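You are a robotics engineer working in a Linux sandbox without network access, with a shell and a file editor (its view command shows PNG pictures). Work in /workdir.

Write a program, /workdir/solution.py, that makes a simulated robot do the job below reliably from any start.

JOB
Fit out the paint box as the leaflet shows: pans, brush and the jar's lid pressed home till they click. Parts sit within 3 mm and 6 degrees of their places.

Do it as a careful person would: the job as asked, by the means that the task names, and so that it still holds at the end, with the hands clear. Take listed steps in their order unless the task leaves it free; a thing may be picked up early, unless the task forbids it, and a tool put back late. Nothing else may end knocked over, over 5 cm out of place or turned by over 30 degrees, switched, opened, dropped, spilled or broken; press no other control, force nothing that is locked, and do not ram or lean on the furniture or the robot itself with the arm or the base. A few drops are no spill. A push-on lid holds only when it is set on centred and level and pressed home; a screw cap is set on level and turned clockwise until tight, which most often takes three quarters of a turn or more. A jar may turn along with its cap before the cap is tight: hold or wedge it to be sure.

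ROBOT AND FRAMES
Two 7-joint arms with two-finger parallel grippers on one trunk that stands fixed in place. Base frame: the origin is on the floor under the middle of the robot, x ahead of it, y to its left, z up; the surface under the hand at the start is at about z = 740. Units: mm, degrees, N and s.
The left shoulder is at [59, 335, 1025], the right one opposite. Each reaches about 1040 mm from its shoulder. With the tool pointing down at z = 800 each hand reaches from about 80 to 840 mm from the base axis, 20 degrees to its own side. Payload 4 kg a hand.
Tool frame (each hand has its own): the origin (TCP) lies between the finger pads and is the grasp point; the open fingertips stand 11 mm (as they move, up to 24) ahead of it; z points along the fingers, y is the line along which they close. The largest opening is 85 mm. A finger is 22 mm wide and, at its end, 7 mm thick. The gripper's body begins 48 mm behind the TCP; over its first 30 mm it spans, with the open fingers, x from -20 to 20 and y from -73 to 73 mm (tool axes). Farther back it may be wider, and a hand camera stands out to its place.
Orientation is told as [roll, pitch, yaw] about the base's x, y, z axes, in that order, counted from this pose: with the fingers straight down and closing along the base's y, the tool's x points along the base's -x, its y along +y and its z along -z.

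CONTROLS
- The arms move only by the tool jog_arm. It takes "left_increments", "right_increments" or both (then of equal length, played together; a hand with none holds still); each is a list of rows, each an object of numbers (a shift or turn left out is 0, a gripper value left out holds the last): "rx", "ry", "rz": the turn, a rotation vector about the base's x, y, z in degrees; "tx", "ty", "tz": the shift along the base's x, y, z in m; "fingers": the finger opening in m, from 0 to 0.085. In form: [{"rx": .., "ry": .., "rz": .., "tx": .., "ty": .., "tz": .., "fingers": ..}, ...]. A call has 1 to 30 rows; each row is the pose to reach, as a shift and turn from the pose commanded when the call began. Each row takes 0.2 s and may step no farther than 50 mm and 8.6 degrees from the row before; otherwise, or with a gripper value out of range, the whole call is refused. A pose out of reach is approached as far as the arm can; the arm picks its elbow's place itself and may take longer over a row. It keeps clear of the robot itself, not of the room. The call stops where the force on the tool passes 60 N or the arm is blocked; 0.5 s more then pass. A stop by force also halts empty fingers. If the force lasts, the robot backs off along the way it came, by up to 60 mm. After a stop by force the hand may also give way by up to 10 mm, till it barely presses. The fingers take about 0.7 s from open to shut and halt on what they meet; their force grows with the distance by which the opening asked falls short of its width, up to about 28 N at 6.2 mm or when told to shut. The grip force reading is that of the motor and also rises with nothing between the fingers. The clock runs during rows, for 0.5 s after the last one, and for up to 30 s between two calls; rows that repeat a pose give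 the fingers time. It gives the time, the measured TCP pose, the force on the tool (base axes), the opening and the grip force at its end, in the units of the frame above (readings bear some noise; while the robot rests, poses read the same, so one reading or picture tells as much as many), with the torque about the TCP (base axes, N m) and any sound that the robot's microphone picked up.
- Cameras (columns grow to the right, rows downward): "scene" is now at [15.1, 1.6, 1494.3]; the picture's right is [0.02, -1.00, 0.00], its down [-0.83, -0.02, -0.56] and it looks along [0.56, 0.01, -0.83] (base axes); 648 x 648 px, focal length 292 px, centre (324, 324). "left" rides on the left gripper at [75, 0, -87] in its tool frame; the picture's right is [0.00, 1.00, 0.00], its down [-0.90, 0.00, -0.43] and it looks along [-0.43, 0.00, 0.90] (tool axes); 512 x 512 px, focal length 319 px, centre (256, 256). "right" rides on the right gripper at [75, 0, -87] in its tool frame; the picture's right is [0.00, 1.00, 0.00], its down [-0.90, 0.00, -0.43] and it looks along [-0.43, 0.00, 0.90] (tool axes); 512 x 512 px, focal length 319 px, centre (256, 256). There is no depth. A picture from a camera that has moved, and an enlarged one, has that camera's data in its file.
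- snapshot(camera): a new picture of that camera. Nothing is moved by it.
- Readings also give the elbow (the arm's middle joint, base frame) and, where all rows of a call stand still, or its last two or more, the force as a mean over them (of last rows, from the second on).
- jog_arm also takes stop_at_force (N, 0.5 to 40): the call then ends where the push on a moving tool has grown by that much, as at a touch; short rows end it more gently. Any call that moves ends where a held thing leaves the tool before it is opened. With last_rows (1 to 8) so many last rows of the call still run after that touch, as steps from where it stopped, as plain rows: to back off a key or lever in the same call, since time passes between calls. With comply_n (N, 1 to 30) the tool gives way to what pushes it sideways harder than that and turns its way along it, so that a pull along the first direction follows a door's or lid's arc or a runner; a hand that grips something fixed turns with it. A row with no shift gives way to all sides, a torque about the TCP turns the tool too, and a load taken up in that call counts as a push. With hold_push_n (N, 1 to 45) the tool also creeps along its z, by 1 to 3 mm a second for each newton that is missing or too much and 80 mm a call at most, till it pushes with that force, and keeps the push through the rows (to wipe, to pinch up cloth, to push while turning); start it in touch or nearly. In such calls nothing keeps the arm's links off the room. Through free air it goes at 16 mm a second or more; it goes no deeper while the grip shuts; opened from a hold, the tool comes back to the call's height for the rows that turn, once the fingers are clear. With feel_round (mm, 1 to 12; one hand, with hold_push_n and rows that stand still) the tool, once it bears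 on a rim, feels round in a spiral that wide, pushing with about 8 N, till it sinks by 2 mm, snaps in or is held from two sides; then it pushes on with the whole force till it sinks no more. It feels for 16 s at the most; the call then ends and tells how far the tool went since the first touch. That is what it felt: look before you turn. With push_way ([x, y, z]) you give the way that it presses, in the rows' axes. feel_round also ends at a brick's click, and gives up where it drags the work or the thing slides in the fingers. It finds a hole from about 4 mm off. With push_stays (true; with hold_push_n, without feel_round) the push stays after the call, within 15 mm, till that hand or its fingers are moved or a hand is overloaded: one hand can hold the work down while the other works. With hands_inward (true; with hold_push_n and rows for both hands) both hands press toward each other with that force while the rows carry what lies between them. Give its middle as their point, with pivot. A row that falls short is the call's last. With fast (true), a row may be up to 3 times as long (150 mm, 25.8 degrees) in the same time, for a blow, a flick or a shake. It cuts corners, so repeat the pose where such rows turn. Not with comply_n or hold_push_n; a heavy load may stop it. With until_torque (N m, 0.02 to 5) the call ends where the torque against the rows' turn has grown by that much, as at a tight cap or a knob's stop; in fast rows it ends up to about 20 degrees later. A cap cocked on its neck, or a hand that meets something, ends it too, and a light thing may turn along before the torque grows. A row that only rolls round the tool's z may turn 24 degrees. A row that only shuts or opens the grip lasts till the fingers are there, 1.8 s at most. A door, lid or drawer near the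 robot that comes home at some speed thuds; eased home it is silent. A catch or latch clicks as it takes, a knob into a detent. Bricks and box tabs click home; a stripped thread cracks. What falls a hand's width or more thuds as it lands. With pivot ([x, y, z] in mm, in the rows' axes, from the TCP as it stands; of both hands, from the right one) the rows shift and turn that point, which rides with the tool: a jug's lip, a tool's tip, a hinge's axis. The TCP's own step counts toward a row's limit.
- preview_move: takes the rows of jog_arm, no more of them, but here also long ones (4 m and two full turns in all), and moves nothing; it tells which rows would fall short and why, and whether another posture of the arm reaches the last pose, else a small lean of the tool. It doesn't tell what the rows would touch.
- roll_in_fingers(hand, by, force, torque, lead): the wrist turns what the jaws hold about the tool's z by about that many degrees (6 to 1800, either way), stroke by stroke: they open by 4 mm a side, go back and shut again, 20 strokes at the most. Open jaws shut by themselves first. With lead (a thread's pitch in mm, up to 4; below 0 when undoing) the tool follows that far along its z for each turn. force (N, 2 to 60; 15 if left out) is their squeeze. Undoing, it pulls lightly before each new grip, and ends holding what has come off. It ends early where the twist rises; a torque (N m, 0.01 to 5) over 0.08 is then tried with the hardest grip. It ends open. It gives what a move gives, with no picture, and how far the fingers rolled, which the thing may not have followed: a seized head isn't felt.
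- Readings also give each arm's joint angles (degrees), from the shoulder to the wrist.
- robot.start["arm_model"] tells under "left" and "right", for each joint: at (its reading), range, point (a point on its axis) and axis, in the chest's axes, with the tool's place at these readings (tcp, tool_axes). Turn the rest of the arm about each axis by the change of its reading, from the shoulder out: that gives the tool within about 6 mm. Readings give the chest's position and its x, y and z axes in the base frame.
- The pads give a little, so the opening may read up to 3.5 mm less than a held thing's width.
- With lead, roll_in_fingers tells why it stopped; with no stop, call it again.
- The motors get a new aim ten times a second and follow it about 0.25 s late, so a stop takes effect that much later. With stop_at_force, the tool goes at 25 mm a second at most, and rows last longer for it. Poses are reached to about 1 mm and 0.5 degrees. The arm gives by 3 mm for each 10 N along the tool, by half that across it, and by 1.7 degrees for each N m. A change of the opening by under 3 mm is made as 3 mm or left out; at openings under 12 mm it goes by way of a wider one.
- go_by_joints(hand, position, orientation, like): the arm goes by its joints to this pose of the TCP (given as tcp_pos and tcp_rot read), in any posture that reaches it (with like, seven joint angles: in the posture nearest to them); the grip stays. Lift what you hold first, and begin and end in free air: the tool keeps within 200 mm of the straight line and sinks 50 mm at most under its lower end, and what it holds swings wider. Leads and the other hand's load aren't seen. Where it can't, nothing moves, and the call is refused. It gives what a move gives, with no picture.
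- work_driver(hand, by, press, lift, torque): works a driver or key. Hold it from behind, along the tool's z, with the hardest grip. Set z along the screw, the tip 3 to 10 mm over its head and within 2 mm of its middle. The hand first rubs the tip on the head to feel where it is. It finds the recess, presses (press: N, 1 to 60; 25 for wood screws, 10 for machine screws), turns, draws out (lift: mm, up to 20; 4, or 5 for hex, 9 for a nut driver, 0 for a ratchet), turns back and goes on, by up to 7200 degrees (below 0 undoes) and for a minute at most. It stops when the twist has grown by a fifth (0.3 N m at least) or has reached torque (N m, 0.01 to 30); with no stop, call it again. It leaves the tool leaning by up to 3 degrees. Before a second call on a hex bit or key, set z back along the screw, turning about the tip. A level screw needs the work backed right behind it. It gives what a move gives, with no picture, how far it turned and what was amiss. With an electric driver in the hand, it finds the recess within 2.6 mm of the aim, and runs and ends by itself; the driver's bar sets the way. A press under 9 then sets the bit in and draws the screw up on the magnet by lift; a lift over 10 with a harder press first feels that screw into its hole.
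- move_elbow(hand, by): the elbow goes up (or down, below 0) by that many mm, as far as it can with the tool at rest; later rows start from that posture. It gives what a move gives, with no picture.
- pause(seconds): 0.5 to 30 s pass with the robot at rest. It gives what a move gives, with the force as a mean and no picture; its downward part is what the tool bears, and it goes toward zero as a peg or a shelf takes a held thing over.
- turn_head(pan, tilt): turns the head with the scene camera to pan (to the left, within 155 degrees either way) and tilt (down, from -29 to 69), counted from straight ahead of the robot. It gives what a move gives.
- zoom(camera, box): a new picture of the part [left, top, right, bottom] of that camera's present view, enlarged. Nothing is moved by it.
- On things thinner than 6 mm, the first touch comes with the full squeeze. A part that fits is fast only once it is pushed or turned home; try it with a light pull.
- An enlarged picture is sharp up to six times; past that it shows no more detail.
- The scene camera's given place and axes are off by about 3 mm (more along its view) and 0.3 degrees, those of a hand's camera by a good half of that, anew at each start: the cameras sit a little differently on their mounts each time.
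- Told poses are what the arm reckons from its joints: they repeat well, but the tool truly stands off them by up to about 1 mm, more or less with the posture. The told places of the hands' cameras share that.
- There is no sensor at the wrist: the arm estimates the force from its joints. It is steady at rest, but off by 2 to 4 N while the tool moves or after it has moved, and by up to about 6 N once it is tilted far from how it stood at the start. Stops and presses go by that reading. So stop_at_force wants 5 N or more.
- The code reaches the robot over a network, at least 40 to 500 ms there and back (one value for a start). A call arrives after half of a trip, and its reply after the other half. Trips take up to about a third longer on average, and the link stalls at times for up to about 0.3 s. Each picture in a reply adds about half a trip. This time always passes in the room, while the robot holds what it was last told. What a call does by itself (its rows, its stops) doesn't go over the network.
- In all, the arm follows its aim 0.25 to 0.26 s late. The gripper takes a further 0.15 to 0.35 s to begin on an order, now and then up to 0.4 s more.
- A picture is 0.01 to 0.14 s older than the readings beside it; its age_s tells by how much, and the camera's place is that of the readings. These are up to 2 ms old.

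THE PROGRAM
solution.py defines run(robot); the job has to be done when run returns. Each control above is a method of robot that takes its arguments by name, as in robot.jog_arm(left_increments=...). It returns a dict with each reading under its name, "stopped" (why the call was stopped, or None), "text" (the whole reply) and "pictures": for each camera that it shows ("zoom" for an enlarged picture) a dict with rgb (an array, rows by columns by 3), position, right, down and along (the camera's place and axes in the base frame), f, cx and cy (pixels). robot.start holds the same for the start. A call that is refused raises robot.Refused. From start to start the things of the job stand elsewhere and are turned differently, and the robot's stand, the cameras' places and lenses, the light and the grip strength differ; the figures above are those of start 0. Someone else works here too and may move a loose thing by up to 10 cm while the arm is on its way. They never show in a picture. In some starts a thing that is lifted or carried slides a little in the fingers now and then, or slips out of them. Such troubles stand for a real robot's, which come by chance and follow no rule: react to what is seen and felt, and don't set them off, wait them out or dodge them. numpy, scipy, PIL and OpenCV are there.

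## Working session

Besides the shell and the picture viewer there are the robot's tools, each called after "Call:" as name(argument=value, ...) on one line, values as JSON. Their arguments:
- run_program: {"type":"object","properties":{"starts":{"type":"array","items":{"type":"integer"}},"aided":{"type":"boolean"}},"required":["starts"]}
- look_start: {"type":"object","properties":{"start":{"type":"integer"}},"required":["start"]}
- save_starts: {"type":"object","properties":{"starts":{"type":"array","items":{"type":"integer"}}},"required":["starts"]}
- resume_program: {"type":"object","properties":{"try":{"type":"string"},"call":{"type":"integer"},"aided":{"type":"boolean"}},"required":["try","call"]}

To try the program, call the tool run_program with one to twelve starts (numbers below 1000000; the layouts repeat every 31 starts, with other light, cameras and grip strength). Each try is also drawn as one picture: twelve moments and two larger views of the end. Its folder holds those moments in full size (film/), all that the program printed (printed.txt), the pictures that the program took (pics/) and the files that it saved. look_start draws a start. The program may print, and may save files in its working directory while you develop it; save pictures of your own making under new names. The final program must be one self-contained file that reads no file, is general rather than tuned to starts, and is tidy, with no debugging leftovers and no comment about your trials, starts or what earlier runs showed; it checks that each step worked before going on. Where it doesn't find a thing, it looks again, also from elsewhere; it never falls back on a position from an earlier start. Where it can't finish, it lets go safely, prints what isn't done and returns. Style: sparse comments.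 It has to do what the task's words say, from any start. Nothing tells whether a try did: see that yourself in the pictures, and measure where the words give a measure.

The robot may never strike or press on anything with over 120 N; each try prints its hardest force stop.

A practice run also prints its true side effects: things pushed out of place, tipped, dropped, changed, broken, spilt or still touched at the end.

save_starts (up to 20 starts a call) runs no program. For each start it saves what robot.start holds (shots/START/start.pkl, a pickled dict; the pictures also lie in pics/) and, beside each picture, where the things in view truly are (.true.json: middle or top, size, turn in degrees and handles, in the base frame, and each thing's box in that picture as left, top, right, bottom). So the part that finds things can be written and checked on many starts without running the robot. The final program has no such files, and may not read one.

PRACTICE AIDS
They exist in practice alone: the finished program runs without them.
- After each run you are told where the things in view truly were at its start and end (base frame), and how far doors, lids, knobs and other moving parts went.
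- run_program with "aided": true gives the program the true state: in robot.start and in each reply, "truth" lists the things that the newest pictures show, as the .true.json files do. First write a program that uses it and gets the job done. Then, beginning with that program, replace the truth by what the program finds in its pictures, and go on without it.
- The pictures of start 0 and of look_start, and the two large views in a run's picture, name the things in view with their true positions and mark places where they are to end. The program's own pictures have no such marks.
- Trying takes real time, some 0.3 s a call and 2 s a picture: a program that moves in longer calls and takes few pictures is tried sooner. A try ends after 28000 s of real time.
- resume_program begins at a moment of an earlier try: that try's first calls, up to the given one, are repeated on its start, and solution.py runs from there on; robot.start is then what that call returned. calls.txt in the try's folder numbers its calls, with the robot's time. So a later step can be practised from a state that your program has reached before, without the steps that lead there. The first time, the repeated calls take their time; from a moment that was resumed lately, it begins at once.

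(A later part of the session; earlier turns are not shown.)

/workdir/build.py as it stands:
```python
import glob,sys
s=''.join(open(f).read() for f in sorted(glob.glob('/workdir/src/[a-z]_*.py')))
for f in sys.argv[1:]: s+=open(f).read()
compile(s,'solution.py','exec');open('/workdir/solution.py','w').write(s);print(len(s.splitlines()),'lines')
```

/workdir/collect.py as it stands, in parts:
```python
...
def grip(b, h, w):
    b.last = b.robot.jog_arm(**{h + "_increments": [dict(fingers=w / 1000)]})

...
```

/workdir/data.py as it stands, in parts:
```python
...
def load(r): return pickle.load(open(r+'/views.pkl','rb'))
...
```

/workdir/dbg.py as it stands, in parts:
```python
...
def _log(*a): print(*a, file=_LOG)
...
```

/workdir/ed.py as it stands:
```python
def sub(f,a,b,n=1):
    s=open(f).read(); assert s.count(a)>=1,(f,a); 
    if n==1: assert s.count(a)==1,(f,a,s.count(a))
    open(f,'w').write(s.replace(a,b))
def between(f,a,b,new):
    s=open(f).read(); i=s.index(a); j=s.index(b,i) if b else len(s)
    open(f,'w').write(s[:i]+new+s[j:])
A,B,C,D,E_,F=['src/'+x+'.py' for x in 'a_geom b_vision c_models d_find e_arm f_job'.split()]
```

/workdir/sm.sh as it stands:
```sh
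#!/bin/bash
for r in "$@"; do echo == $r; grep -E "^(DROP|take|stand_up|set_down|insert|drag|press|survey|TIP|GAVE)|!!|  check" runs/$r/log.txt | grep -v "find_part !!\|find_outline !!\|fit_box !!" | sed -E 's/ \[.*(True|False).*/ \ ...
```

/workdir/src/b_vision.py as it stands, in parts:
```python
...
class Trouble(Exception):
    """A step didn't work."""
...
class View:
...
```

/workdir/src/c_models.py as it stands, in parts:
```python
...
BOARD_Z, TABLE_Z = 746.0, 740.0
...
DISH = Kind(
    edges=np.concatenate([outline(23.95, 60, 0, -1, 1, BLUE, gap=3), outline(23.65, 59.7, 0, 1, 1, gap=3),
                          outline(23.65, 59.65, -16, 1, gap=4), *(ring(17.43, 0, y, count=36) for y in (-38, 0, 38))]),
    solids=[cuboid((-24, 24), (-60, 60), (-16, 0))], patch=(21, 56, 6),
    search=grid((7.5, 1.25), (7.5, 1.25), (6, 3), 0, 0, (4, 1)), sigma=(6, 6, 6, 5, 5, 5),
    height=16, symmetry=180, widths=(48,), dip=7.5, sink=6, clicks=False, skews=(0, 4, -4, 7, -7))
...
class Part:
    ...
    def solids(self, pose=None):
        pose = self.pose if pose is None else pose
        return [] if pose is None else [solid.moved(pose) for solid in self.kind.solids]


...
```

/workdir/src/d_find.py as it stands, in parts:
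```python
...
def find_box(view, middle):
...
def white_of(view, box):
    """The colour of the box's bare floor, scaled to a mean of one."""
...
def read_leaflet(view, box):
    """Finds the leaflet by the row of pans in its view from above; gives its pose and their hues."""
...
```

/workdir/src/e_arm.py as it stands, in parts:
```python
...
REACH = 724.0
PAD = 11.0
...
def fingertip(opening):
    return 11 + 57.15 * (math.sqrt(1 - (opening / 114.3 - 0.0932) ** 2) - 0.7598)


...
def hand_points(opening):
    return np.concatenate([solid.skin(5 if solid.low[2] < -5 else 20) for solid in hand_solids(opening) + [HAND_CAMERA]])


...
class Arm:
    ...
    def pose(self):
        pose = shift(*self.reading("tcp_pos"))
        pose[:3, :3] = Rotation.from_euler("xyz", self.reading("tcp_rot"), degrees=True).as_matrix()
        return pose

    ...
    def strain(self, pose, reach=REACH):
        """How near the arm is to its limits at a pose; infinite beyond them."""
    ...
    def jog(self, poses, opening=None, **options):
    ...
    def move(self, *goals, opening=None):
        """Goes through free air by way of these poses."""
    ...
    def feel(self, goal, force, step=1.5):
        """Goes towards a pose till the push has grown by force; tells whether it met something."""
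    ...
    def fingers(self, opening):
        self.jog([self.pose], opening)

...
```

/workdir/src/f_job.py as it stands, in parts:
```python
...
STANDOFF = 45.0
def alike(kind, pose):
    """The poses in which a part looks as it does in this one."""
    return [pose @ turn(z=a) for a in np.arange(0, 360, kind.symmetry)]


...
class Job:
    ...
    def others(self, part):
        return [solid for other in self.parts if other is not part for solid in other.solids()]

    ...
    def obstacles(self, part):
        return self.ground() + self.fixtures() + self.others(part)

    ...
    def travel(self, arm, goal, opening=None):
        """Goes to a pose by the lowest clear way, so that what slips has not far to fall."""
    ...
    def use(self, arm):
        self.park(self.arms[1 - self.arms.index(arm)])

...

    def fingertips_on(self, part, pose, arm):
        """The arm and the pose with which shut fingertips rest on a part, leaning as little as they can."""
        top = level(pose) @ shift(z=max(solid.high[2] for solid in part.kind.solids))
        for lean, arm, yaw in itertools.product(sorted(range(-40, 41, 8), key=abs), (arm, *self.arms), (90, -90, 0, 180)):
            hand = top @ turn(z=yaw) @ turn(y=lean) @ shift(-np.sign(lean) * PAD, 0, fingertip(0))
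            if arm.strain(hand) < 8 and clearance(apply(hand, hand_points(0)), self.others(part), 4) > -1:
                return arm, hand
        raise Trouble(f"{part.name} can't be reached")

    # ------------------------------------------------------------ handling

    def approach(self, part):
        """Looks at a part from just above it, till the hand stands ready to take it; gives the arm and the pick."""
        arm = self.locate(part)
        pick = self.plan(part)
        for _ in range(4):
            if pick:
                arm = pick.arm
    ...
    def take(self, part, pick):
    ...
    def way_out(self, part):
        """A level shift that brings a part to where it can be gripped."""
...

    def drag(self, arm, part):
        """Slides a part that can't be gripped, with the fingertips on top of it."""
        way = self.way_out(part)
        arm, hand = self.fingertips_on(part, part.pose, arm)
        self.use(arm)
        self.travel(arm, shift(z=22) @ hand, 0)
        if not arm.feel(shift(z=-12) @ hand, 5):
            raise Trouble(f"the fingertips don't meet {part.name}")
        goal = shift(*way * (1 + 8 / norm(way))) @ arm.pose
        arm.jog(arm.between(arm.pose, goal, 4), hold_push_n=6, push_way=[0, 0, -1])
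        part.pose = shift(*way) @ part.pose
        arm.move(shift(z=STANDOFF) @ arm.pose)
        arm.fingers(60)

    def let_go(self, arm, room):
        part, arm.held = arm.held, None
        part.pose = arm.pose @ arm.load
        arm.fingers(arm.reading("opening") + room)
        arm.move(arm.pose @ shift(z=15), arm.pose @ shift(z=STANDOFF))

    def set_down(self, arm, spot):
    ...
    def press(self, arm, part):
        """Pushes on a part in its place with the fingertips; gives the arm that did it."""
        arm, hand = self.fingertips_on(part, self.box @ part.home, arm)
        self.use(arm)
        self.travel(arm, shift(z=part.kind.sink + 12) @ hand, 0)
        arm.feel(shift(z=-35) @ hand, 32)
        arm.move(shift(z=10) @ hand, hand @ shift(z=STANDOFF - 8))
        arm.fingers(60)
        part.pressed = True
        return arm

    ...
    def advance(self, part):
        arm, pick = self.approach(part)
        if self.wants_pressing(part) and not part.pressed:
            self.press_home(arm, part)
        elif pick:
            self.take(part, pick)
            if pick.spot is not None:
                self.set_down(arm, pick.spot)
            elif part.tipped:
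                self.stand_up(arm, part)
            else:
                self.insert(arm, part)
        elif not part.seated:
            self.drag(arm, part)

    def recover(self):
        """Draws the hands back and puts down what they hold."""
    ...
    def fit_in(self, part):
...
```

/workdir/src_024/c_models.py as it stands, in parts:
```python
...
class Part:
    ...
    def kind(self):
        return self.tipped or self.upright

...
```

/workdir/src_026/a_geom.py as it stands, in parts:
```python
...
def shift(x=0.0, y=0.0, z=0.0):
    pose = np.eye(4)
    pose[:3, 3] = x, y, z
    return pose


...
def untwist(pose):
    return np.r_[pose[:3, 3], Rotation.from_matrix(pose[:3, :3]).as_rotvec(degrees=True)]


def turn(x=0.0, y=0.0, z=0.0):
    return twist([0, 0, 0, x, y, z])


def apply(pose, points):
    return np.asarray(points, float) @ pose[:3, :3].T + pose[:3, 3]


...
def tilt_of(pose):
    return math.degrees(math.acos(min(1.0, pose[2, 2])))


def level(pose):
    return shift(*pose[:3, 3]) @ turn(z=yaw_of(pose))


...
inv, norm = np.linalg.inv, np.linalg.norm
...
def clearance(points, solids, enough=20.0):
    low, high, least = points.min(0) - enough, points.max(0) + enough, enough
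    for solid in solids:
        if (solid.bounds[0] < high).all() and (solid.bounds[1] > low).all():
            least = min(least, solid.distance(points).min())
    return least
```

```bash
cd /workdir && python3 - <<'E'
from ed import *
between(F,"    def fingertips_on(","    # ------------------------------------------------------------ handling",'''    def fingertips_on(self, part, pose, arm, solids):
        """The arm and the pose with which shut fingertips reach a part's top at a pose, leaning as little as they can."""
        top = level(pose) @ shift(z=max(solid.high[2] for solid in part.kind.solids))
        for lean, arm, yaw in itertools.product(sorted(range(-40, 41, 8), key=abs), (arm, *self.arms), (90, -90, 0, 180)):
            hand = top @ turn(z=yaw) @ turn(y=lean) @ shift(-np.sign(lean) * PAD, 0, fingertip(0))
            if arm.strain(hand) < 8 and clearance(apply(hand, hand_points(0)), solids, 4) > -1:
                return arm, hand
        raise Trouble(f"{part.name} can't be reached")

''')
between(F,"    def drag(self","    def let_go(",'''    def push_along(self, arm, part, way):
        steps = (way * -length / norm(way) - (0, 0, part.kind.dip + 2) for length in itertools.count(0, 2))
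        behind = next(step for step in steps if clearance(part.pose[None, :3, 3] + step, part.solids()) > 13)
        arm, hand = self.fingertips_on(part, shift(*behind) @ part.pose, arm, self.obstacles(part) + part.solids())
        self.use(arm)
        self.travel(arm, shift(z=25) @ hand, 0)
        if arm.feel(hand, 6):
            raise Trouble(f"the fingertips don't get behind {part.name}")
        arm.feel(shift(*way * (1 + 14 / norm(way))) @ hand, 15, 3)
        return arm

    def drag_along(self, arm, part, way):
        arm, hand = self.fingertips_on(part, part.pose, arm, self.others(part))
        self.use(arm)
        self.travel(arm, shift(z=22) @ hand, 0)
        if not arm.feel(shift(z=-12) @ hand, 5):
            raise Trouble(f"the fingertips don't meet {part.name}")
        goal = shift(*way * (1 + 8 / norm(way))) @ arm.pose
        arm.jog(arm.between(arm.pose, goal, 4), hold_push_n=6, push_way=[0, 0, -1])
        return arm

    def slide(self, arm, part):
        """Shifts a part that can't be gripped, with the fingertips behind it or else on top of it."""
        way = self.way_out(part)
        try:
            arm = self.push_along(arm, part, way)
        except Trouble:
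            arm = self.drag_along(arm, part, way)
        part.pose = shift(*way) @ part.pose
        arm.move(shift(z=STANDOFF) @ arm.pose)
        arm.fingers(60)

''')
sub(F,"self.fingertips_on(part, self.box @ part.home, arm)","self.fingertips_on(part, self.box @ part.home, arm, self.others(part))")
sub(F,"            self.drag(arm, part)","            self.slide(arm, part)")
sub('dbg.py','"drag",','"push_along", "drag_along",')
E
sed -i 's/|drag|/|drag_along|push_along|/' sm.sh
cat > far.py <<'E'


# ---- practice only: the dish alone, first put at the far edge
import random as _rd
def _dall(self):
    dish = self.parts[9]; keep = Job.free_spots
    rd = _rd.Random(int(abs(self.scene.whole.eye[0]) * 1000))
    edge = apply(self.berth, (140, 0, 0))[0]
    for trial in range(3):
        for _ in range(8):
            try:
                arm, pick = self.approach(dish)
                if pick is None:
                    self.slide(arm, dish); continue
                self.take(dish, pick)
                _log("GOT IT", math.degrees(math.asin(pick.grip.pose[2, 1])))
                if pick.spot is not None:
                    self.set_down(arm, pick.spot); continue
                if arm.side == "left" or abs(arm.load[2, 0]) > 0.1 or abs(arm.load[2, 1]) > 0.1:
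                    self.set_down(arm, shift(560, self.berth[1, 3] - 420, TABLE_Z + 16)); continue
                for x in np.arange(edge + rd.choice((12, 18, 18, 30, 45, 60, 75)), 700, -3):
                    spot = shift(x, self.berth[1, 3] - 310, TABLE_Z + 16 + (6 if x < edge + 28 else 0)) @ turn(z=rd.choice((0, 5, 10)))
                    lean = turn(y=-6)
                    while arm.strain(min([s @ inv(arm.load) for s in alike(DISH, spot)], key=arm.strain), REACH + 6) == math.inf:
                        spot = spot @ turn(y=-3) ; spot[2, 3] += 1.3
                        if tilt_of(spot) > 30: break
                    else: break
                hand = min([s @ inv(arm.load) for s in alike(DISH, spot)], key=lambda h: arm.strain(h, REACH + 6))
                _log("PUT", untwist(spot))
                self.travel(arm, shift(x=-70, z=25) @ hand); arm.move(shift(x=-15, z=12) @ hand, shift(z=1) @ hand)
                self.let_go(arm, 14); dish.pose = level(dish.pose)
                break
            except Trouble as e:
                print(e); _log("TROUBLE", e)
                with suppress(Trouble): self.recover()
    self.fit_in(dish)
    self.parts = [dish]
Job.fit_all = _dall
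E
python3 build.py dbg.py far.py
```

```text
1632 lines
```

Call:
run_program(starts=[21,6,28,12], aided=true)

```text
start 21: the program ran to its end; ended at 588 s after 354 calls; force stops 0; side effects: none; picture: runs/030_start21/film.png
truly, at the start (base frame, mm): mixing dish middle [798.0, -250.0, 752.0], turned 76.0 degrees; water jar middle [614.0, -119.0, 765.0], turned -11.0 degrees; paint pan middle [634.0, 245.0, 753.0], turned 43.0 degrees; paint pan middle [765.0, 167.0, 753.0], turned -168.0 degrees; paint pan middle [524.0, 169.0, 753.0], turned -42.0 degrees; paint pan middle [790.0, 352.0, 752.0], turned -101.0 degrees; paint pan middle [502.0, 233.0, 753.0], turned 121.0 degrees; paint pan middle [486.0, 453.0, 751.0], turned 110.0 degrees; paint pan middle [768.0, 434.0, 753.0], turned 55.0 degrees; paint pan middle [541.0, 365.0, 753.0], turned 84.0 degrees; jar lid middle [644.0, -302.0, 752.0], turned -97.0 degrees; travel brush middle [537.0, -200.0, 758.0], turned -90.0 degrees; paint parts board middle [623.0, 60.0, 749.0], turned -90.0 degrees; paint box middle [643.0, 60.0, 753.0], turned -90.0 degrees
truly, at the end (base frame, mm): mixing dish middle [628.0, 122.0, 758.0], turned 90.0 degrees; water jar middle [614.0, -119.0, 765.0], turned -11.0 degrees; paint pan middle [634.0, 245.0, 753.0], turned 43.0 degrees; paint pan middle [765.0, 167.0, 753.0], turned -168.0 degrees; paint pan middle [524.0, 169.0, 753.0], turned -42.0 degrees; paint pan middle [790.0, 352.0, 752.0], turned -101.0 degrees; paint pan middle [502.0, 233.0, 753.0], turned 121.0 degrees; paint pan middle [486.0, 453.0, 751.0], turned 110.0 degrees; paint pan middle [768.0, 434.0, 753.0], turned 55.0 degrees; paint pan middle [541.0, 365.0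, 753.0], turned 84.0 degrees; jar lid middle [644.0, -302.0, 752.0], turned -97.0 degrees; travel brush middle [537.0, -200.0, 758.0], turned -90.0 degrees; teal stitched napkin middle [586.0, 652.0, 741.0], its own corners [[718.0, 531.0, 741.0], [709.0, 775.0, 742.0], [462.0, 768.0, 741.0], [471.0, 524.0, 743.0]], 100% lying open
the left hand finds no clear way
the left hand finds no clear way
the left hand finds no clear way
the left hand finds no clear way
the left hand finds no clear way
the left hand finds no clear way
the left hand finds no clear way
the left hand finds no clear way
the left hand finds no clear way
the left hand finds no clear way
the left hand finds no clear way
the left hand finds no clear way
the left hand finds no clear way
the left hand finds no clear way
the left hand finds no clear way
the left hand finds no clear way
the left hand finds no clear way
the left hand finds no clear way
the left hand finds no clear way
the left hand finds no clear way
the left hand finds no clear way
the left hand finds no clear way
the left hand finds no clear way
The paint box is fitted out.
calls 354 t 588.0

start 6: the program ran to its end; ended at 816 s after 380 calls; force stops 0; side effects: none; picture: runs/030_start6/film.png
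truly, at the start (base frame, mm): mixing dish middle [785.0, -346.0, 754.0], turned 118.0 degrees; water jar middle [611.0, -242.0, 765.0], turned -20.0 degrees; paint pan middle [616.0, 148.0, 753.0], turned -74.0 degrees; paint pan middle [760.0, 65.0, 753.0], turned 165.0 degrees; paint pan middle [708.0, 192.0, 753.0], turned 81.0 degrees; paint pan middle [794.0, 255.0, 751.0], turned 38.0 degrees; paint pan middle [687.0, 354.0, 751.0], turned -115.0 degrees; paint pan middle [526.0, 102.0, 753.0], turned -135.0 degrees; paint pan middle [782.0, 356.0, 751.0], turned -143.0 degrees; paint pan middle [476.0, 12.0, 753.0], turned -77.0 degrees; jar lid middle [595.0, -344.0, 752.0], turned 93.0 degrees; travel brush middle [537.0, -300.0, 758.0], turned -90.0 degrees; paint parts board middle [623.0, -40.0, 749.0], turned -90.0 degrees; paint box middle [643.0, -40.0, 753.0], turned -90.0 degrees
truly, at the end (base frame, mm): mixing dish middle [627.0, 22.0, 758.0], turned -90.0 degrees; water jar middle [611.0, -242.0, 765.0], turned -20.0 degrees; paint pan middle [616.0, 148.0, 753.0], turned -74.0 degrees; paint pan middle [760.0, 65.0, 753.0], turned 165.0 degrees; paint pan middle [708.0, 192.0, 753.0], turned 81.0 degrees; paint pan middle [794.0, 255.0, 751.0], turned 38.0 degrees; paint pan middle [687.0, 354.0, 751.0], turned -115.0 degrees; paint pan middle [526.0, 102.0, 753.0], turned -135.0 degrees; paint pan middle [782.0, 356.0, 751.0], turned -143.0 degrees; paint pan middle [476.0, 12.0, 753.0], turned -77.0 degrees; jar lid middle [595.0, -344.0, 752.0], turned 93.0 degrees; travel brush middle [537.0, -300.0, 758.0], turned -90.0 degrees; teal stitched napkin middle [586.0, 552.0, 741.0], its own corners [[718.0, 431.0, 741.0], [709.0, 675.0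, 742.0], [462.0, 668.0, 741.0], [471.0, 424.0, 743.0]], 100% lying open
the right hand finds no clear way
the left hand finds no clear way
the left hand finds no clear way
the left hand finds no clear way
the left hand finds no clear way
the left hand finds no clear way
the left hand finds no clear way
the left hand finds no clear way
the left hand finds no clear way
the left hand finds no clear way
the left hand finds no clear way
the left hand finds no clear way
the left hand finds no clear way
the left hand finds no clear way
the left hand finds no clear way
the left hand finds no clear way
the left hand finds no clear way
the left hand finds no clear way
the left hand finds no clear way
the left hand finds no clear way
mixing dish isn't between the fingers as it should be
the left hand finds no clear way
the left hand finds no clear way
the left hand finds no clear way
The paint box is fitted out.
calls 380 t 815.9

start 28: the program ran to its end; ended at 607 s after 364 calls; force stops 0; side effects: none; picture: runs/030_start28/film.png
truly, at the start (base frame, mm): mixing dish middle [589.0, -308.0, 754.0], turned -87.0 degrees; water jar middle [628.0, -155.0, 765.0], turned -80.0 degrees; paint pan middle [628.0, 261.0, 753.0], turned -96.0 degrees; paint pan middle [755.0, 224.0, 753.0], turned 82.0 degrees; paint pan middle [713.0, 401.0, 753.0], turned 99.0 degrees; paint pan middle [753.0, 344.0, 753.0], turned -54.0 degrees; paint pan middle [621.0, 340.0, 753.0], turned -178.0 degrees; paint pan middle [526.0, 480.0, 747.0], turned 151.0 degrees; paint pan middle [789.0, 417.0, 752.0], turned -144.0 degrees; paint pan middle [481.0, 149.0, 753.0], turned 9.0 degrees; jar lid middle [684.0, -324.0, 751.0], turned -93.0 degrees; travel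 brush middle [537.0, -200.0, 758.0], turned -90.0 degrees; paint parts board middle [623.0, 60.0, 749.0], turned -90.0 degrees; paint box middle [643.0, 60.0, 753.0], turned -90.0 degrees; paint box leaflet middle [896.0, 46.0, 873.0], turned -91.0 degrees
truly, at the end (base frame, mm): mixing dish middle [628.0, 123.0, 758.0], turned -90.0 degrees; water jar middle [628.0, -155.0, 765.0], turned -80.0 degrees; paint pan middle [628.0, 261.0, 753.0], turned -96.0 degrees; paint pan middle [755.0, 224.0, 753.0], turned 82.0 degrees; paint pan middle [713.0, 401.0, 753.0], turned 99.0 degrees; paint pan middle [753.0, 344.0, 753.0], turned -54.0 degrees; paint pan middle [621.0, 340.0, 753.0], turned -178.0 degrees; paint pan middle [526.0, 480.0, 747.0], turned 151.0 degrees; paint pan middle [789.0, 417.0, 752.0], turned -144.0 degrees; paint pan middle [481.0, 149.0, 753.0], turned 9.0 degrees; jar lid middle [684.0, -324.0, 751.0], turned -93.0 degrees; travel brush middle [537.0, -200.0, 758.0], turned -90.0 degrees; teal stitched napkin middle [586.0, 652.0, 741.0], its own corners [[718.0, 531.0, 741.0], [709.0, 775.0, 742.0], [462.0, 768.0, 741.0], [471.0, 524.0, 743.0]], 100% lying open
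The paint box is fitted out.
calls 364 t 606.6

start 12: the program ran to its end; ended at 267 s after 112 calls; force stops 0; side effects: none; picture: runs/030_start12/film.png
truly, at the start (base frame, mm): mixing dish middle [718.0, -295.0, 754.0], turned -94.0 degrees; water jar middle [628.0, -255.0, 765.0], turned -80.0 degrees; paint pan middle [691.0, 152.0, 753.0], turned 22.0 degrees; paint pan middle [747.0, 104.0, 753.0], turned 12.0 degrees; paint pan middle [705.0, 398.0, 747.0], turned -115.0 degrees; paint pan middle [755.0, 323.0, 753.0], turned 92.0 degrees; paint pan middle [607.0, 317.0, 753.0], turned 127.0 degrees; paint pan middle [689.0, 217.0, 753.0], turned -53.0 degrees; paint pan middle [750.0, 200.0, 753.0], turned -154.0 degrees; paint pan middle [546.0, 133.0, 753.0], turned 66.0 degrees; jar lid middle [682.0, -398.0, 752.0], turned 76.0 degrees; travel brush middle [537.0, -300.0, 758.0], turned -90.0 degrees; paint parts board middle [623.0, -40.0, 749.0], turned -90.0 degrees; teal stitched napkin middle [586.0, 552.0, 741.0], its own corners [[718.0, 431.0, 741.0], [709.0, 675.0, 742.0], [462.0, 668.0, 741.0], [471.0, 424.0, 743.0]], 100% lying open; paint box middle [643.0, -40.0, 753.0], turned -90.0 degrees
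truly, at the end (base frame, mm): mixing dish middle [627.0, 23.0, 758.0], turned -90.0 degrees; water jar middle [628.0, -255.0, 765.0], turned -80.0 degrees; paint pan middle [691.0, 152.0, 753.0], turned 22.0 degrees; paint pan middle [747.0, 104.0, 753.0], turned 12.0 degrees; paint pan middle [705.0, 398.0, 747.0], turned -115.0 degrees; paint pan middle [755.0, 323.0, 753.0], turned 92.0 degrees; paint pan middle [607.0, 317.0, 753.0], turned 127.0 degrees; paint pan middle [689.0, 217.0, 753.0], turned -53.0 degrees; paint pan middle [750.0, 200.0, 753.0], turned -154.0 degrees; paint pan middle [546.0, 133.0, 753.0], turned 66.0 degrees; jar lid middle [682.0, -398.0, 752.0], turned 76.0 degrees; travel brush middle [537.0, -300.0, 758.0], turned -90.0 degrees; teal stitched napkin middle [586.0, 552.0, 741.0], its own corners [[718.0, 431.0, 741.0], [709.0, 675.0, 742.0], [462.0, 668.0, 741.0], [471.0, 424.0, 743.0]], 100% lying open
The paint box is fitted out.
calls 112 t 266.7
```

```bash
cd /workdir && for s in 21 6 28 12; do echo == $s; grep -E "^(PUT|GOT|push|drag|TROUBLE)|!!|fit_closely" runs/030_start$s/log.txt | grep -v "no clear way\|find_part" | cut -c1-170 | uniq | head -14; done
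```

```text
== 21
  fit_box !! the box doesn't show
  fit_closely mixing dish [ 798.62 -250.16  759.69    8.21    1.59  165.77] q0.90 truth [798.0, -250.0, 752.0] y76.0 t7 err [-0.18 -0.22 -0.27] 0.1s
GOT IT 6.999999999999999
  fit_closely mixing dish [513.88  49.99 761.58   0.17  -0.22   0.55] q0.84 truth [514.0, 50.0, 754.0] y91.0 t0 err [-0.09  0.01 -0.42] 3.8s
GOT IT 0.0
  fit_closely mixing dish [513.86  49.58 761.63   0.16  -0.31   0.18] q0.84 truth [514.0, 49.0, 754.0] y90.0 t0 err [-0.1   0.6  -0.37] 3.8s
GOT IT 0.0
  fit_closely mixing dish [515.18  49.49 761.67   0.19  -0.26  -0.07] q0.84 truth [515.0, 49.0, 754.0] y90.0 t0 err [ 0.22  0.52 -0.33] 4.1s
GOT IT 0.0
  fit_closely mixing dish [514.41  49.88 761.74   0.18  -0.94   0.12] q0.84 truth [514.0, 49.0, 754.0] y90.0 t0 err [ 0.54  0.9  -0.26] 4.1s
GOT IT 0.0
  fit_closely mixing dish [514.98  50.36 761.77   0.2   -0.15   0.22] q0.84 truth [515.0, 50.0, 754.0] y90.0 t0 err [-0.    0.39 -0.23] 3.7s
GOT IT 0.0
  fit_closely mixing dish [515.22  50.48 761.68   0.23  -0.25   0.13] q0.85 truth [515.0, 50.0, 754.0] y90.0 t0 err [ 0.26  0.51 -0.32] 0.1s
== 6
  fit_box !! the box doesn't show
  fit_closely mixing dish [604.64  18.11 810.57  -2.59 -11.49  -1.05] q0.55 truth [785.0, -346.0, 754.0] y118.0 t7 err [-178.77  363.74   48.74] 3.4s
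  fit_closely mixing dish [606.77  19.38 805.2   -2.27 -18.63  -0.76] q0.55 truth [785.0, -346.0, 754.0] y118.0 t7 err [-175.68  365.05   43.63] 3.5s
  fit_closely mixing dish [615.48  19.99 779.48  -3.   -11.04  -1.17] q0.56 truth [785.0, -346.0, 754.0] y118.0 t7 err [-167.99  365.56   17.64] 3.5s
  fit_closely mixing dish [606.79  19.38 805.16  -2.33 -18.61  -0.77] q0.55 truth [785.0, -346.0, 754.0] y118.0 t7 err [-175.66  365.04   43.59] 3.5s
  find_outline !! mixing dish isn't seen
  fit_closely mixing dish [685.76  26.36 793.86  -2.76  -4.07  -0.07] q0.68 truth [785.0, -346.0, 754.0] y118.0 t7 err [-98.67 371.98  31.88] 3.7s
  fit_closely mixing dish [685.91  26.38 793.61  -2.71   6.98  -0.19] q0.69 truth [785.0, -346.0, 754.0] y118.0 t7 err [-100.07  372.     31.68] 3.6s
  fit_closely mixing dish [685.83  -4.87 793.67   2.31   6.99  -0.09] q0.63 truth [785.0, -346.0, 754.0] y118.0 t7 err [-100.14  341.46   31.74] 3.4s
  fit_closely mixing dish [685.84  -4.16 793.69  -2.06   6.96  -0.11] q0.63 truth [785.0, -346.0, 754.0] y118.0 t7 err [-100.13  341.56   31.75] 3.5s
  fit_closely mixing dish [685.97  -4.89 793.75   2.67   7.57  -0.1 ] q0.66 truth [785.0, -346.0, 754.0] y118.0 t7 err [-100.09  341.49   31.83] 3.4s
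  fit_closely mixing dish [685.74  26.16 793.11  -1.98  -4.17  -0.08] q0.69 truth [785.0, -346.0, 754.0] y118.0 t7 err [-98.68 371.88  31.13] 3.4s
  fit_closely mixing dish [685.79  -4.08 792.84  -2.02   7.05  -0.1 ] q0.64 truth [785.0, -346.0, 754.0] y118.0 t7 err [-100.19  341.64   30.91] 3.4s
  fit_closely mixing dish [632.89  22.45 770.39   0.26  -3.64  -0.22] q0.58 truth [785.0, -346.0, 754.0] y118.0 t7 err [-151.6   368.48    8.41] 4.0s
== 28
  fit_box !! the box doesn't show
  fit_closely mixing dish [ 589.57 -307.84  761.23   -0.16   -0.5     3.36] q0.90 truth [589.0, -308.0, 754.0] y-87.0 t0 err [ 0.64  0.14 -0.77] 0.2s
GOT IT 0.0
  fit_closely mixing dish [ 560.06 -361.38  758.94    3.32   -0.71    0.46] q0.90 truth [560.0, -361.0, 752.0] y-90.0 t3 err [ 0.16  0.08 -1.05] 0.1s
GOT IT 0.0
  fit_closely mixing dish [ 559.36 -360.5   759.05    3.4    -0.71   -0.04] q0.88 truth [559.0, -360.0, 752.0] y-90.0 t3 err [ 0.46 -0.02 -0.93] 0.1s
GOT IT 0.0
  fit_closely mixing dish [ 560.38 -360.9   759.      3.37   -0.53    0.35] q0.89 truth [560.0, -360.0, 752.0] y-90.0 t3 err [ 0.45 -0.43 -0.98] 0.3s
GOT IT 0.0
  fit_closely mixing dish [ 560.81 -360.84  758.98    3.33   -0.6     0.32] q0.89 truth [560.0, -360.0, 752.0] y-90.0 t3 err [ 0.89 -0.37 -1.  ] 0.1s
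GOT IT 0.0
  fit_closely mixing dish [ 560.73 -360.9   759.19    3.38   -0.73    0.38] q0.89 truth [560.0, -360.0, 752.0] y-90.0 t3 err [ 0.83 -0.42 -0.79] 0.2s
GOT IT 0.0
  fit_closely mixing dish [ 560.07 -360.66  758.94    3.36   -0.68    0.24] q0.90 truth [560.0, -361.0, 752.0] y-90.0 t3 err [ 0.16  0.8  -1.05] 0.3s
== 12
  fit_box !! the box doesn't show
  fit_closely mixing dish [ 718.12 -294.4   761.67   -0.44    0.03  176.05] q0.89 truth [718.0, -295.0, 754.0] y-94.0 t0 err [ 0.16  0.6  -0.33] 0.2s
GOT IT 0.0
PUT [ 812.42 -349.47  758.6     0.26   -6.      5.  ]
  fit_closely mixing dish [ 812.38 -349.43  755.78    0.07   -0.13    5.38] q0.95 truth [813.0, -350.0, 748.0] y-85.0 t0 err [-0.6   0.58 -0.22] 0.2s
GOT IT 7.0
  fit_closely mixing dish [513.84  -1.31 761.28  -0.1   -0.21  -0.22] q0.93 truth [514.0, -2.0, 754.0] y-90.0 t0 err [-0.13  0.68 -0.72] 0.1s
GOT IT 0.0
PUT [ 800.42 -349.47  763.3     0.26   -2.99   10.  ]
  fit_closely mixing dish [ 801.83 -349.78  759.71    0.72    6.68    9.75] q0.93 truth [801.0, -350.0, 752.0] y-80.0 t7 err [-0.11  0.24 -0.23] 0.2s
push_along ['right', 'mixing dish', '']
  fit_closely mixing dish [ 787.76 -349.15  761.02    0.55   11.41    4.19] q0.92 truth [787.0, -350.0, 753.0] y-86.0 t12 err [-0.82  0.87  0.18] 0.2s
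push_along ['right', 'mixing dish', '']
  fit_closely mixing dish [ 769.04 -349.4   761.78    0.11   -0.43    4.56] q0.94 truth [769.0, -350.0, 754.0] y-85.0 t0 err [ 0.1   0.62 -0.22] 0.1s
```

```bash
cd /workdir && sed -n '/^survey/,$p' runs/030_start6/log.txt | cut -c1-200 | head -75; sed -n '/^PUT \[ 800/,$p' runs/030_start12/log.txt | cut -c1-200 | grep -v "zoom\|snap" | head -42
```

```text
survey []
  #16 t40 r n14  [419.5, -500.4, 950.2] [0.3, 0.4, -90.1] F [-1.6, 2.3, -2.2] op 85.1  
  #17 zoom {'camera': 'scene', 'box': [301, 223, 537, 459]} 
  #18 zoom {'camera': 'scene', 'box': [111, 223, 346, 458]} 
  find_part !! pan 1 isn't seen
  find_part pan 1 [617.49 148.25 759.09   0.06  -0.2   16.15] s0.70 1.5s
  find_part pan 2 [766.44  55.22 759.09   0.06   0.05 -14.61] s0.37 1.5s
  find_part pan 2 [761.    65.8  759.03   0.07  -0.11  74.39] s0.57 1.3s
  find_part !! pan 3 isn't seen
  find_part pan 3 [709.21 192.57 759.04  -0.04  -0.02 170.98] s0.64 1.7s
  find_part !! pan 4 isn't seen
  find_part pan 4 [792.68 253.28 758.94   0.35   0.28 122.4 ] s0.35 3.6s
  find_part !! pan 5 isn't seen
  find_part pan 5 [685.89 353.26 759.    -0.42   0.77 158.93] s0.43 2.9s
  find_part !! pan 6 isn't seen
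  find_part pan 6 [527.91 102.15 758.97   0.05  -0.07 135.56] s0.57 3.4s
  find_part !! pan 7 isn't seen
  find_part pan 7 [778.8  353.4  759.    -0.03   0.1  134.74] s0.29 2.9s
  find_part pan 8 [478.16  11.6  759.02   0.23   0.05  12.94] s0.51 3.5s
  find_part pan 8 [478.48  11.64 759.03   0.2    0.03  13.1 ] s0.52 3.9s
  find_part brush [ 541.43 -300.58  755.01    0.11   -0.      0.14] s0.31 5.1s
  find_part !! brush isn't seen
  find_part !! mixing dish isn't seen
  find_part !! mixing dish isn't seen
  find_part jar [ 613.91 -241.78  773.21   -0.02    0.33  -19.24] s0.27 3.4s
  find_part !! jar isn't seen
  find_part lid [ 597.18 -343.68  757.83   -0.09    0.03   45.  ] s0.44 2.9s
  find_part !! lid isn't seen
approach ['mixing dish']
survey []
  #19 zoom {'camera': 'scene', 'box': [301, 223, 537, 459]} 
  #20 zoom {'camera': 'scene', 'box': [111, 223, 346, 458]} 
  find_part !! pan 1 isn't seen
  find_part pan 1 [617.36 148.15 759.09   0.06  -0.21  16.05] s0.71 1.4s
  find_part pan 2 [766.5   55.2  759.07   0.07   0.05 -15.33] s0.37 1.3s
  find_part pan 2 [760.9   65.71 759.03   0.08  -0.06  74.26] s0.58 1.3s
  find_part !! pan 3 isn't seen
  find_part pan 3 [709.09 192.49 759.03   0.03  -0.02  -8.8 ] s0.64 1.5s
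  find_part !! pan 4 isn't seen
  find_part pan 4 [792.57 253.31 758.94   0.35   0.29 122.12] s0.35 1.3s
  find_part !! pan 5 isn't seen
  find_part pan 5 [685.56 353.33 758.99  -0.51   0.78 158.87] s0.43 1.3s
  find_part !! pan 6 isn't seen
  find_part pan 6 [527.79 102.07 758.97   0.04  -0.08 135.44] s0.57 1.3s
  find_part !! pan 7 isn't seen
  find_part pan 7 [778.12 352.96 758.99   0.06  -0.07 129.45] s0.31 1.4s
  find_part pan 8 [478.32  11.67 759.02   0.23   0.01  12.91] s0.52 1.2s
  find_part pan 8 [478.34  11.58 759.03   0.21   0.02  12.91] s0.52 1.4s
  find_part brush [ 541.91 -300.41  755.03    0.13   -0.      0.53] s0.32 2.3s
  find_part !! brush isn't seen
  find_part !! mixing dish isn't seen
  find_part !! mixing dish isn't seen
  find_part jar [ 614.15 -241.67  773.17   -0.02    0.33  -19.06] s0.27 1.0s
  find_part !! jar isn't seen
  find_part lid [ 597.43 -343.62  757.81   -0.06    0.02   45.  ] s0.45 1.2s
  find_part !! lid isn't seen
  #21 t104 l n13  [479.8, 79.2, 966.2] [0.3, 0.0, 100.2] F [-0.9, 1.4, -1.3] op 85.1  
  #22 snapshot {'camera': 'left'} 
  find_part !! mixing dish isn't seen
  fit_closely mixing dish [604.64  18.11 810.57  -2.59 -11.49  -1.05] q0.55 truth [785.0, -346.0, 754.0] y118.0 t7 err [-178.77  363.74   48.74] 3.4s
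  fit_closely mixing dish [606.77  19.38 805.2   -2.27 -18.63  -0.76] q0.55 truth [785.0, -346.0, 754.0] y118.0 t7 err [-175.68  365.05   43.63] 3.5s
  fit_closely mixing dish [615.48  19.99 779.48  -3.   -11.04  -1.17] q0.56 truth [785.0, -346.0, 754.0] y118.0 t7 err [-167.99  365.56   17.64] 3.5s
  fit_closely mixing dish [606.79  19.38 805.16  -2.33 -18.61  -0.77] q0.55 truth [785.0, -346.0, 754.0] y118.0 t7 err [-175.66  365.04   43.59] 3.5s
  find_outline !! mixing dish isn't seen
  #23 t126 l n7  [480.2, 301.8, 965.8] [0.1, 0.1, 100.2] F [-0.2, -2.9, 0.2] op 85.1  
  #24 snapshot {'camera': 'left'} 
  find_part !! mixing dish isn't seen
  find_outline !! mixing dish isn't seen
  #25 t134 l n7  [479.7, 519.3, 966.2] [-0.2, -0.2, 99.8] F [0.4, -1.2, -0.6] op 85.1  
  #26 snapshot {'camera': 'left'} 
  find_part !! mixing dish isn't seen
  find_outline !! mixing dish isn't seen
  #27 t143 l n14  [686.1, 85.9, 965.2] [-3.3, 2.1, 99.9] F [0.9, 0.3, -0.9] op 85.1  
  #28 snapshot {'camera': 'left'} 
  find_part !! mixing dish isn't seen
PUT [ 800.42 -349.47  763.3     0.26   -2.99   10.  ]
  #50 t139 r n17  [729.9, -349.3, 802.0] [3.2, 0.2, -80.1] F [0.3, 0.9, -2.2] op 48.0  
  #51 t141 r n4  [799.5, -350.0, 778.4] [3.1, 0.2, -80.1] F [0.1, -0.1, -2.5] op 48.0  
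  #52 t143 r n1  [799.7, -350.2, 778.8] [2.7, 0.3, -80.2] F [-0.5, -0.7, 0.0] op 62.4  
  #53 t144 r n3  [797.3, -349.7, 822.4] [2.6, 0.4, -80.1] F [0.1, -1.5, -1.3] op 62.4  
approach ['mixing dish']
  #54 t146 r n3  [782.4, -350.8, 894.1] [8.4, -0.4, -89.7] F [-1.3, -1.4, -1.0] op 62.4  
  find_part mixing dish [ 801.27 -349.97  759.99    0.45    0.43    9.65] s0.36 0.8s
  plan right lean 21.0 tcp [-2.45  0.   11.  ] w48 op64 yaw -80 spot [514.38  -0.16   0.07] 0.9s
  #56 t149 r n3  [794.1, -351.5, 815.1] [6.3, 0.7, -80.6] F [0.6, -0.9, -1.2] op 65.2  
  fit_closely mixing dish [ 801.83 -349.78  759.71    0.72    6.68    9.75] q0.93 truth [801.0, -350.0, 752.0] y-80.0 t7 err [-0.11  0.24 -0.23] 0.2s
  plan None 1.3s
  way_out [-12.   0.   0.] 0.1s
push_along ['right', 'mixing dish', '']
  fingertips_on ('right', array([ 843.6 , -349.14,  776.77,   23.7 ,    2.02, -168.66])) 0.0s
  #58 t155 r n15  [843.5, -347.9, 802.4] [0.3, 15.7, -170.0] F [-1.8, -0.5, -1.2] op 0.0  
  #59 t160 r n18 {'stop_at_force': 6} [843.7, -349.9, 776.5] [-0.1, 16.3, -170.1] F [-0.7, 0.4, 0.4] op 0.0  
  #60 t162 r n9 {'stop_at_force': 15} [818.0, -349.3, 777.7] [-0.1, 16.0, -170.6] F [2.6, -2.6, 0.6] op 0.0  
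  #61 t164 r n2  [817.4, -348.7, 821.2] [-0.2, 15.8, -170.6] F [-0.2, -0.3, -2.2] op 0.0  
  #62 t165 r n1  [817.5, -349.2, 822.2] [-0.2, 15.9, -170.6] F [-0.3, -0.5, -2.0] op 60.8  
approach ['mixing dish']
  #63 t169 r n13  [772.1, -349.8, 889.4] [8.5, -0.2, -89.9] F [-0.7, -0.1, -1.4] op 60.8  
  find_part mixing dish [ 788.14 -349.37  760.92    0.04    0.01    4.02] s0.20 0.7s
  plan right lean 12.0 tcp [-1.45  0.   12.36] w48 op64 yaw -86 spot [514.38  -0.16   0.07] 0.7s
  #65 t172 r n3  [783.3, -349.0, 816.7] [3.7, 0.1, -86.0] F [-0.9, -1.3, -1.6] op 64.4  
  fit_closely mixing dish [ 787.76 -349.15  761.02    0.55   11.41    4.19] q0.92 truth [787.0, -350.0, 753.0] y-86.0 t12 err [-0.82  0.87  0.18] 0.2s
  plan None 1.3s
  way_out [-12.   0.   0.] 0.1s
push_along ['right', 'mixing dish', '']
  fingertips_on ('right', array([ 827.58, -348.87,  778.08,   24.47,    0.9 , -174.12])) 0.0s
  #67 t178 r n15  [828.1, -348.7, 803.9] [-0.2, 16.1, -175.9] F [-0.7, 0.4, -1.9] op 0.0  
  #68 t183 r n18 {'stop_at_force': 6} [827.5, -349.2, 777.0] [-0.1, 16.0, -175.7] F [-0.3, -1.0, -0.3] op 0.0  
  #69 t185 r n9 {'stop_at_force': 15} [801.5, -348.6, 778.7] [0.4, 15.7, -175.6] F [1.7, -0.3, 1.0] op 0.0  
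  #70 t187 r n2  [801.4, -348.9, 823.6] [0.4, 15.6, -175.6] F [-1.4, -0.8, -0.7] op 0.0  
  #71 t188 r n1  [801.4, -349.0, 823.6] [0.4, 15.6, -175.6] F [-1.5, -0.7, -0.6] op 59.6  
approach ['mixing dish']
  #72 t192 r n14  [766.5, -348.8, 891.3] [3.8, -0.1, -90.1] F [0.4, -1.1, -1.4] op 59.6  
  find_part mixing dish [ 768.92 -349.55  761.42   -0.1    -0.02    4.59] s0.51 0.8s
  find_part lid [ 681.68 -398.01  757.87   -0.29    0.3    45.  ] s0.46 0.4s
  plan right lean 0.0 tcp [ 0.    0.   14.09] w48 op64 yaw -85 spot None 0.0s
  #74 t195 r n3  [769.2, -349.3, 820.4] [0.1, 0.1, -85.7] F [-0.5, -0.3, -1.7] op 63.6  
  fit_closely mixing dish [ 769.04 -349.4   761.78    0.11   -0.43    4.56] q0.94 truth [769.0, -350.0, 754.0] y-85.0 t0 err [ 0.1   0.62 -0.22] 0.1s
```

```bash
cd /workdir && ls runs/030_start6/pics | head -30; cat runs/030_start6/pics/$(ls runs/030_start6/pics | grep json | sed -n 9p); cat data.py | head -40; grep -h "find_part mixing dish\|find_part lid" runs/02[1-3]*/log.txt runs/019*/log.txt | awk '{print $2,$(NF-1)}' | sort | uniq -c | head -70
```

```text
000_left.json
000_left.png
000_right.json
000_right.png
000_scene.json
000_scene.png
005_scene.json
005_scene.png
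006_zoom.json
006_zoom.png
007_zoom.json
007_zoom.png
010_left.json
010_left.png
013_left.json
013_left.png
017_right.json
017_right.png
020_right.json
020_right.png
022_zoom.json
022_zoom.png
023_zoom.json
023_zoom.png
024_zoom.json
024_zoom.png
026_zoom.json
026_zoom.png
029_left.json
029_left.png
{"position": [602.6, -51.7, 953.6], "right": [0.4989, 0.8667, -0.0001], "down": [0.783, -0.4506, 0.4288], "along": [0.3716, -0.2139, -0.9034], "f": 318.7, "cx": 256.0, "cy": 256.0, "age_s": 0.1}import pickle,glob,numpy as np
from PIL import Image
RUNS=['runs/011_start4']+sorted(glob.glob('runs/012_start*'),key=lambda s:int(s.split('start')[1]))
def load(r): return pickle.load(open(r+'/views.pkl','rb'))
def sheet(ims,n,out,size=None):
    ims=[Image.fromarray(np.clip(i,0,255).astype('uint8')) for i in ims]
    if size: ims=[i.resize((size,size*i.height//i.width),Image.LANCZOS) for i in ims]
    w=max(i.width for i in ims); h=max(i.height for i in ims)
    W=Image.new('RGB',(w*n,h*((len(ims)+n-1)//n)))
    for k,i in enumerate(ims): W.paste(i,((k%n)*w,(k//n)*h))
    W.save(out)
      1 lid s0.21
      2 lid s0.22
      1 lid s0.32
      2 lid s0.33
      2 lid s0.34
      1 lid s0.36
      7 lid s0.37
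      5 lid s0.38
      1 lid s0.39
      1 lid s0.40
      3 lid s0.41
      6 lid s0.42
      6 lid s0.43
      8 lid s0.44
      3 lid s0.45
      3 lid s0.46
      8 lid s0.47
      4 lid s0.48
     10 lid s0.49
     10 lid s0.50
      7 lid s0.51
      1 lid s0.52
      2 lid s0.53
      2 lid s0.54
      5 lid s0.55
      2 lid s0.56
      1 lid s0.57
      1 lid s0.58
      1 lid s0.59
      1 mixing s0.18
     17 mixing s0.19
      1 mixing s0.25
      2 mixing s0.26
      1 mixing s0.28
      1 mixing s0.29
      3 mixing s0.30
      3 mixing s0.31
      4 mixing s0.32
      2 mixing s0.33
      3 mixing s0.34
      2 mixing s0.35
      4 mixing s0.36
      8 mixing s0.37
      4 mixing s0.38
      3 mixing s0.39
      3 mixing s0.40
      2 mixing s0.41
      2 mixing s0.42
      1 mixing s0.43
      3 mixing s0.44
      3 mixing s0.45
      2 mixing s0.46
```

```bash
cd /workdir && cat > t20.py <<'E'
from dev import *
import json,os,sys,types
from PIL import Image
def pic(f):
    d=json.load(open(f[:-4]+'.json')); d['rgb']=np.array(Image.open(f).convert('RGB')); return d
def truth(n):
    T=json.load(open(glob.glob(f'shots/{n}/pics/*scene*.true.json')[0]))
    return T.get('things',T) if isinstance(T,dict) else T
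out={}
for r in sorted(glob.glob('runs/01[69]_*')+glob.glob('runs/02[0-69]_*')+glob.glob('runs/030_*')):
    n=int(r.split('start')[1]); 
    if n in [k[1] for k in out]: continue
    Z=[pic(f) for f in sorted(glob.glob(r+'/pics/*_zoom.png'))[:4]]
    if len(Z)<4 or any(z['position'][2]<1400 for z in Z): print('skip',r); continue
    T=truth(n%31); b=[t for t in T if t['name']=='paint box'][0]['centre']
    v=View(Z[0]); box=find_box(v,(630,0)); white=white_of(v,box)
    v=View(Z[1],white=white); leaflet,hues=read_leaflet(v,box)
    true=shift(b[0],b[1],BOARD_Z); err=shift(*(true-box)[:2,3]); mount=inv(v.told)@err@v.told
    out[r,n]=dict(Z=Z[2:],white=white,mount=mount,box=true,leaflet=err@leaflet,hues=hues,T=T)
pickle.dump(out,open('surveys.pkl','wb')); print(len(out),sorted({k[1]%31 for k in out}))
E
export OMP_NUM_THREADS=1; timeout 570 python3 t20.py
```

```text
54 [0, 1, 2, 3, 4, 5, 6, 7, 8, 9, 10, 11, 12, 13, 14, 15, 16, 17, 18, 19, 20, 21, 22, 23, 24, 25, 26, 27, 28, 29]
```

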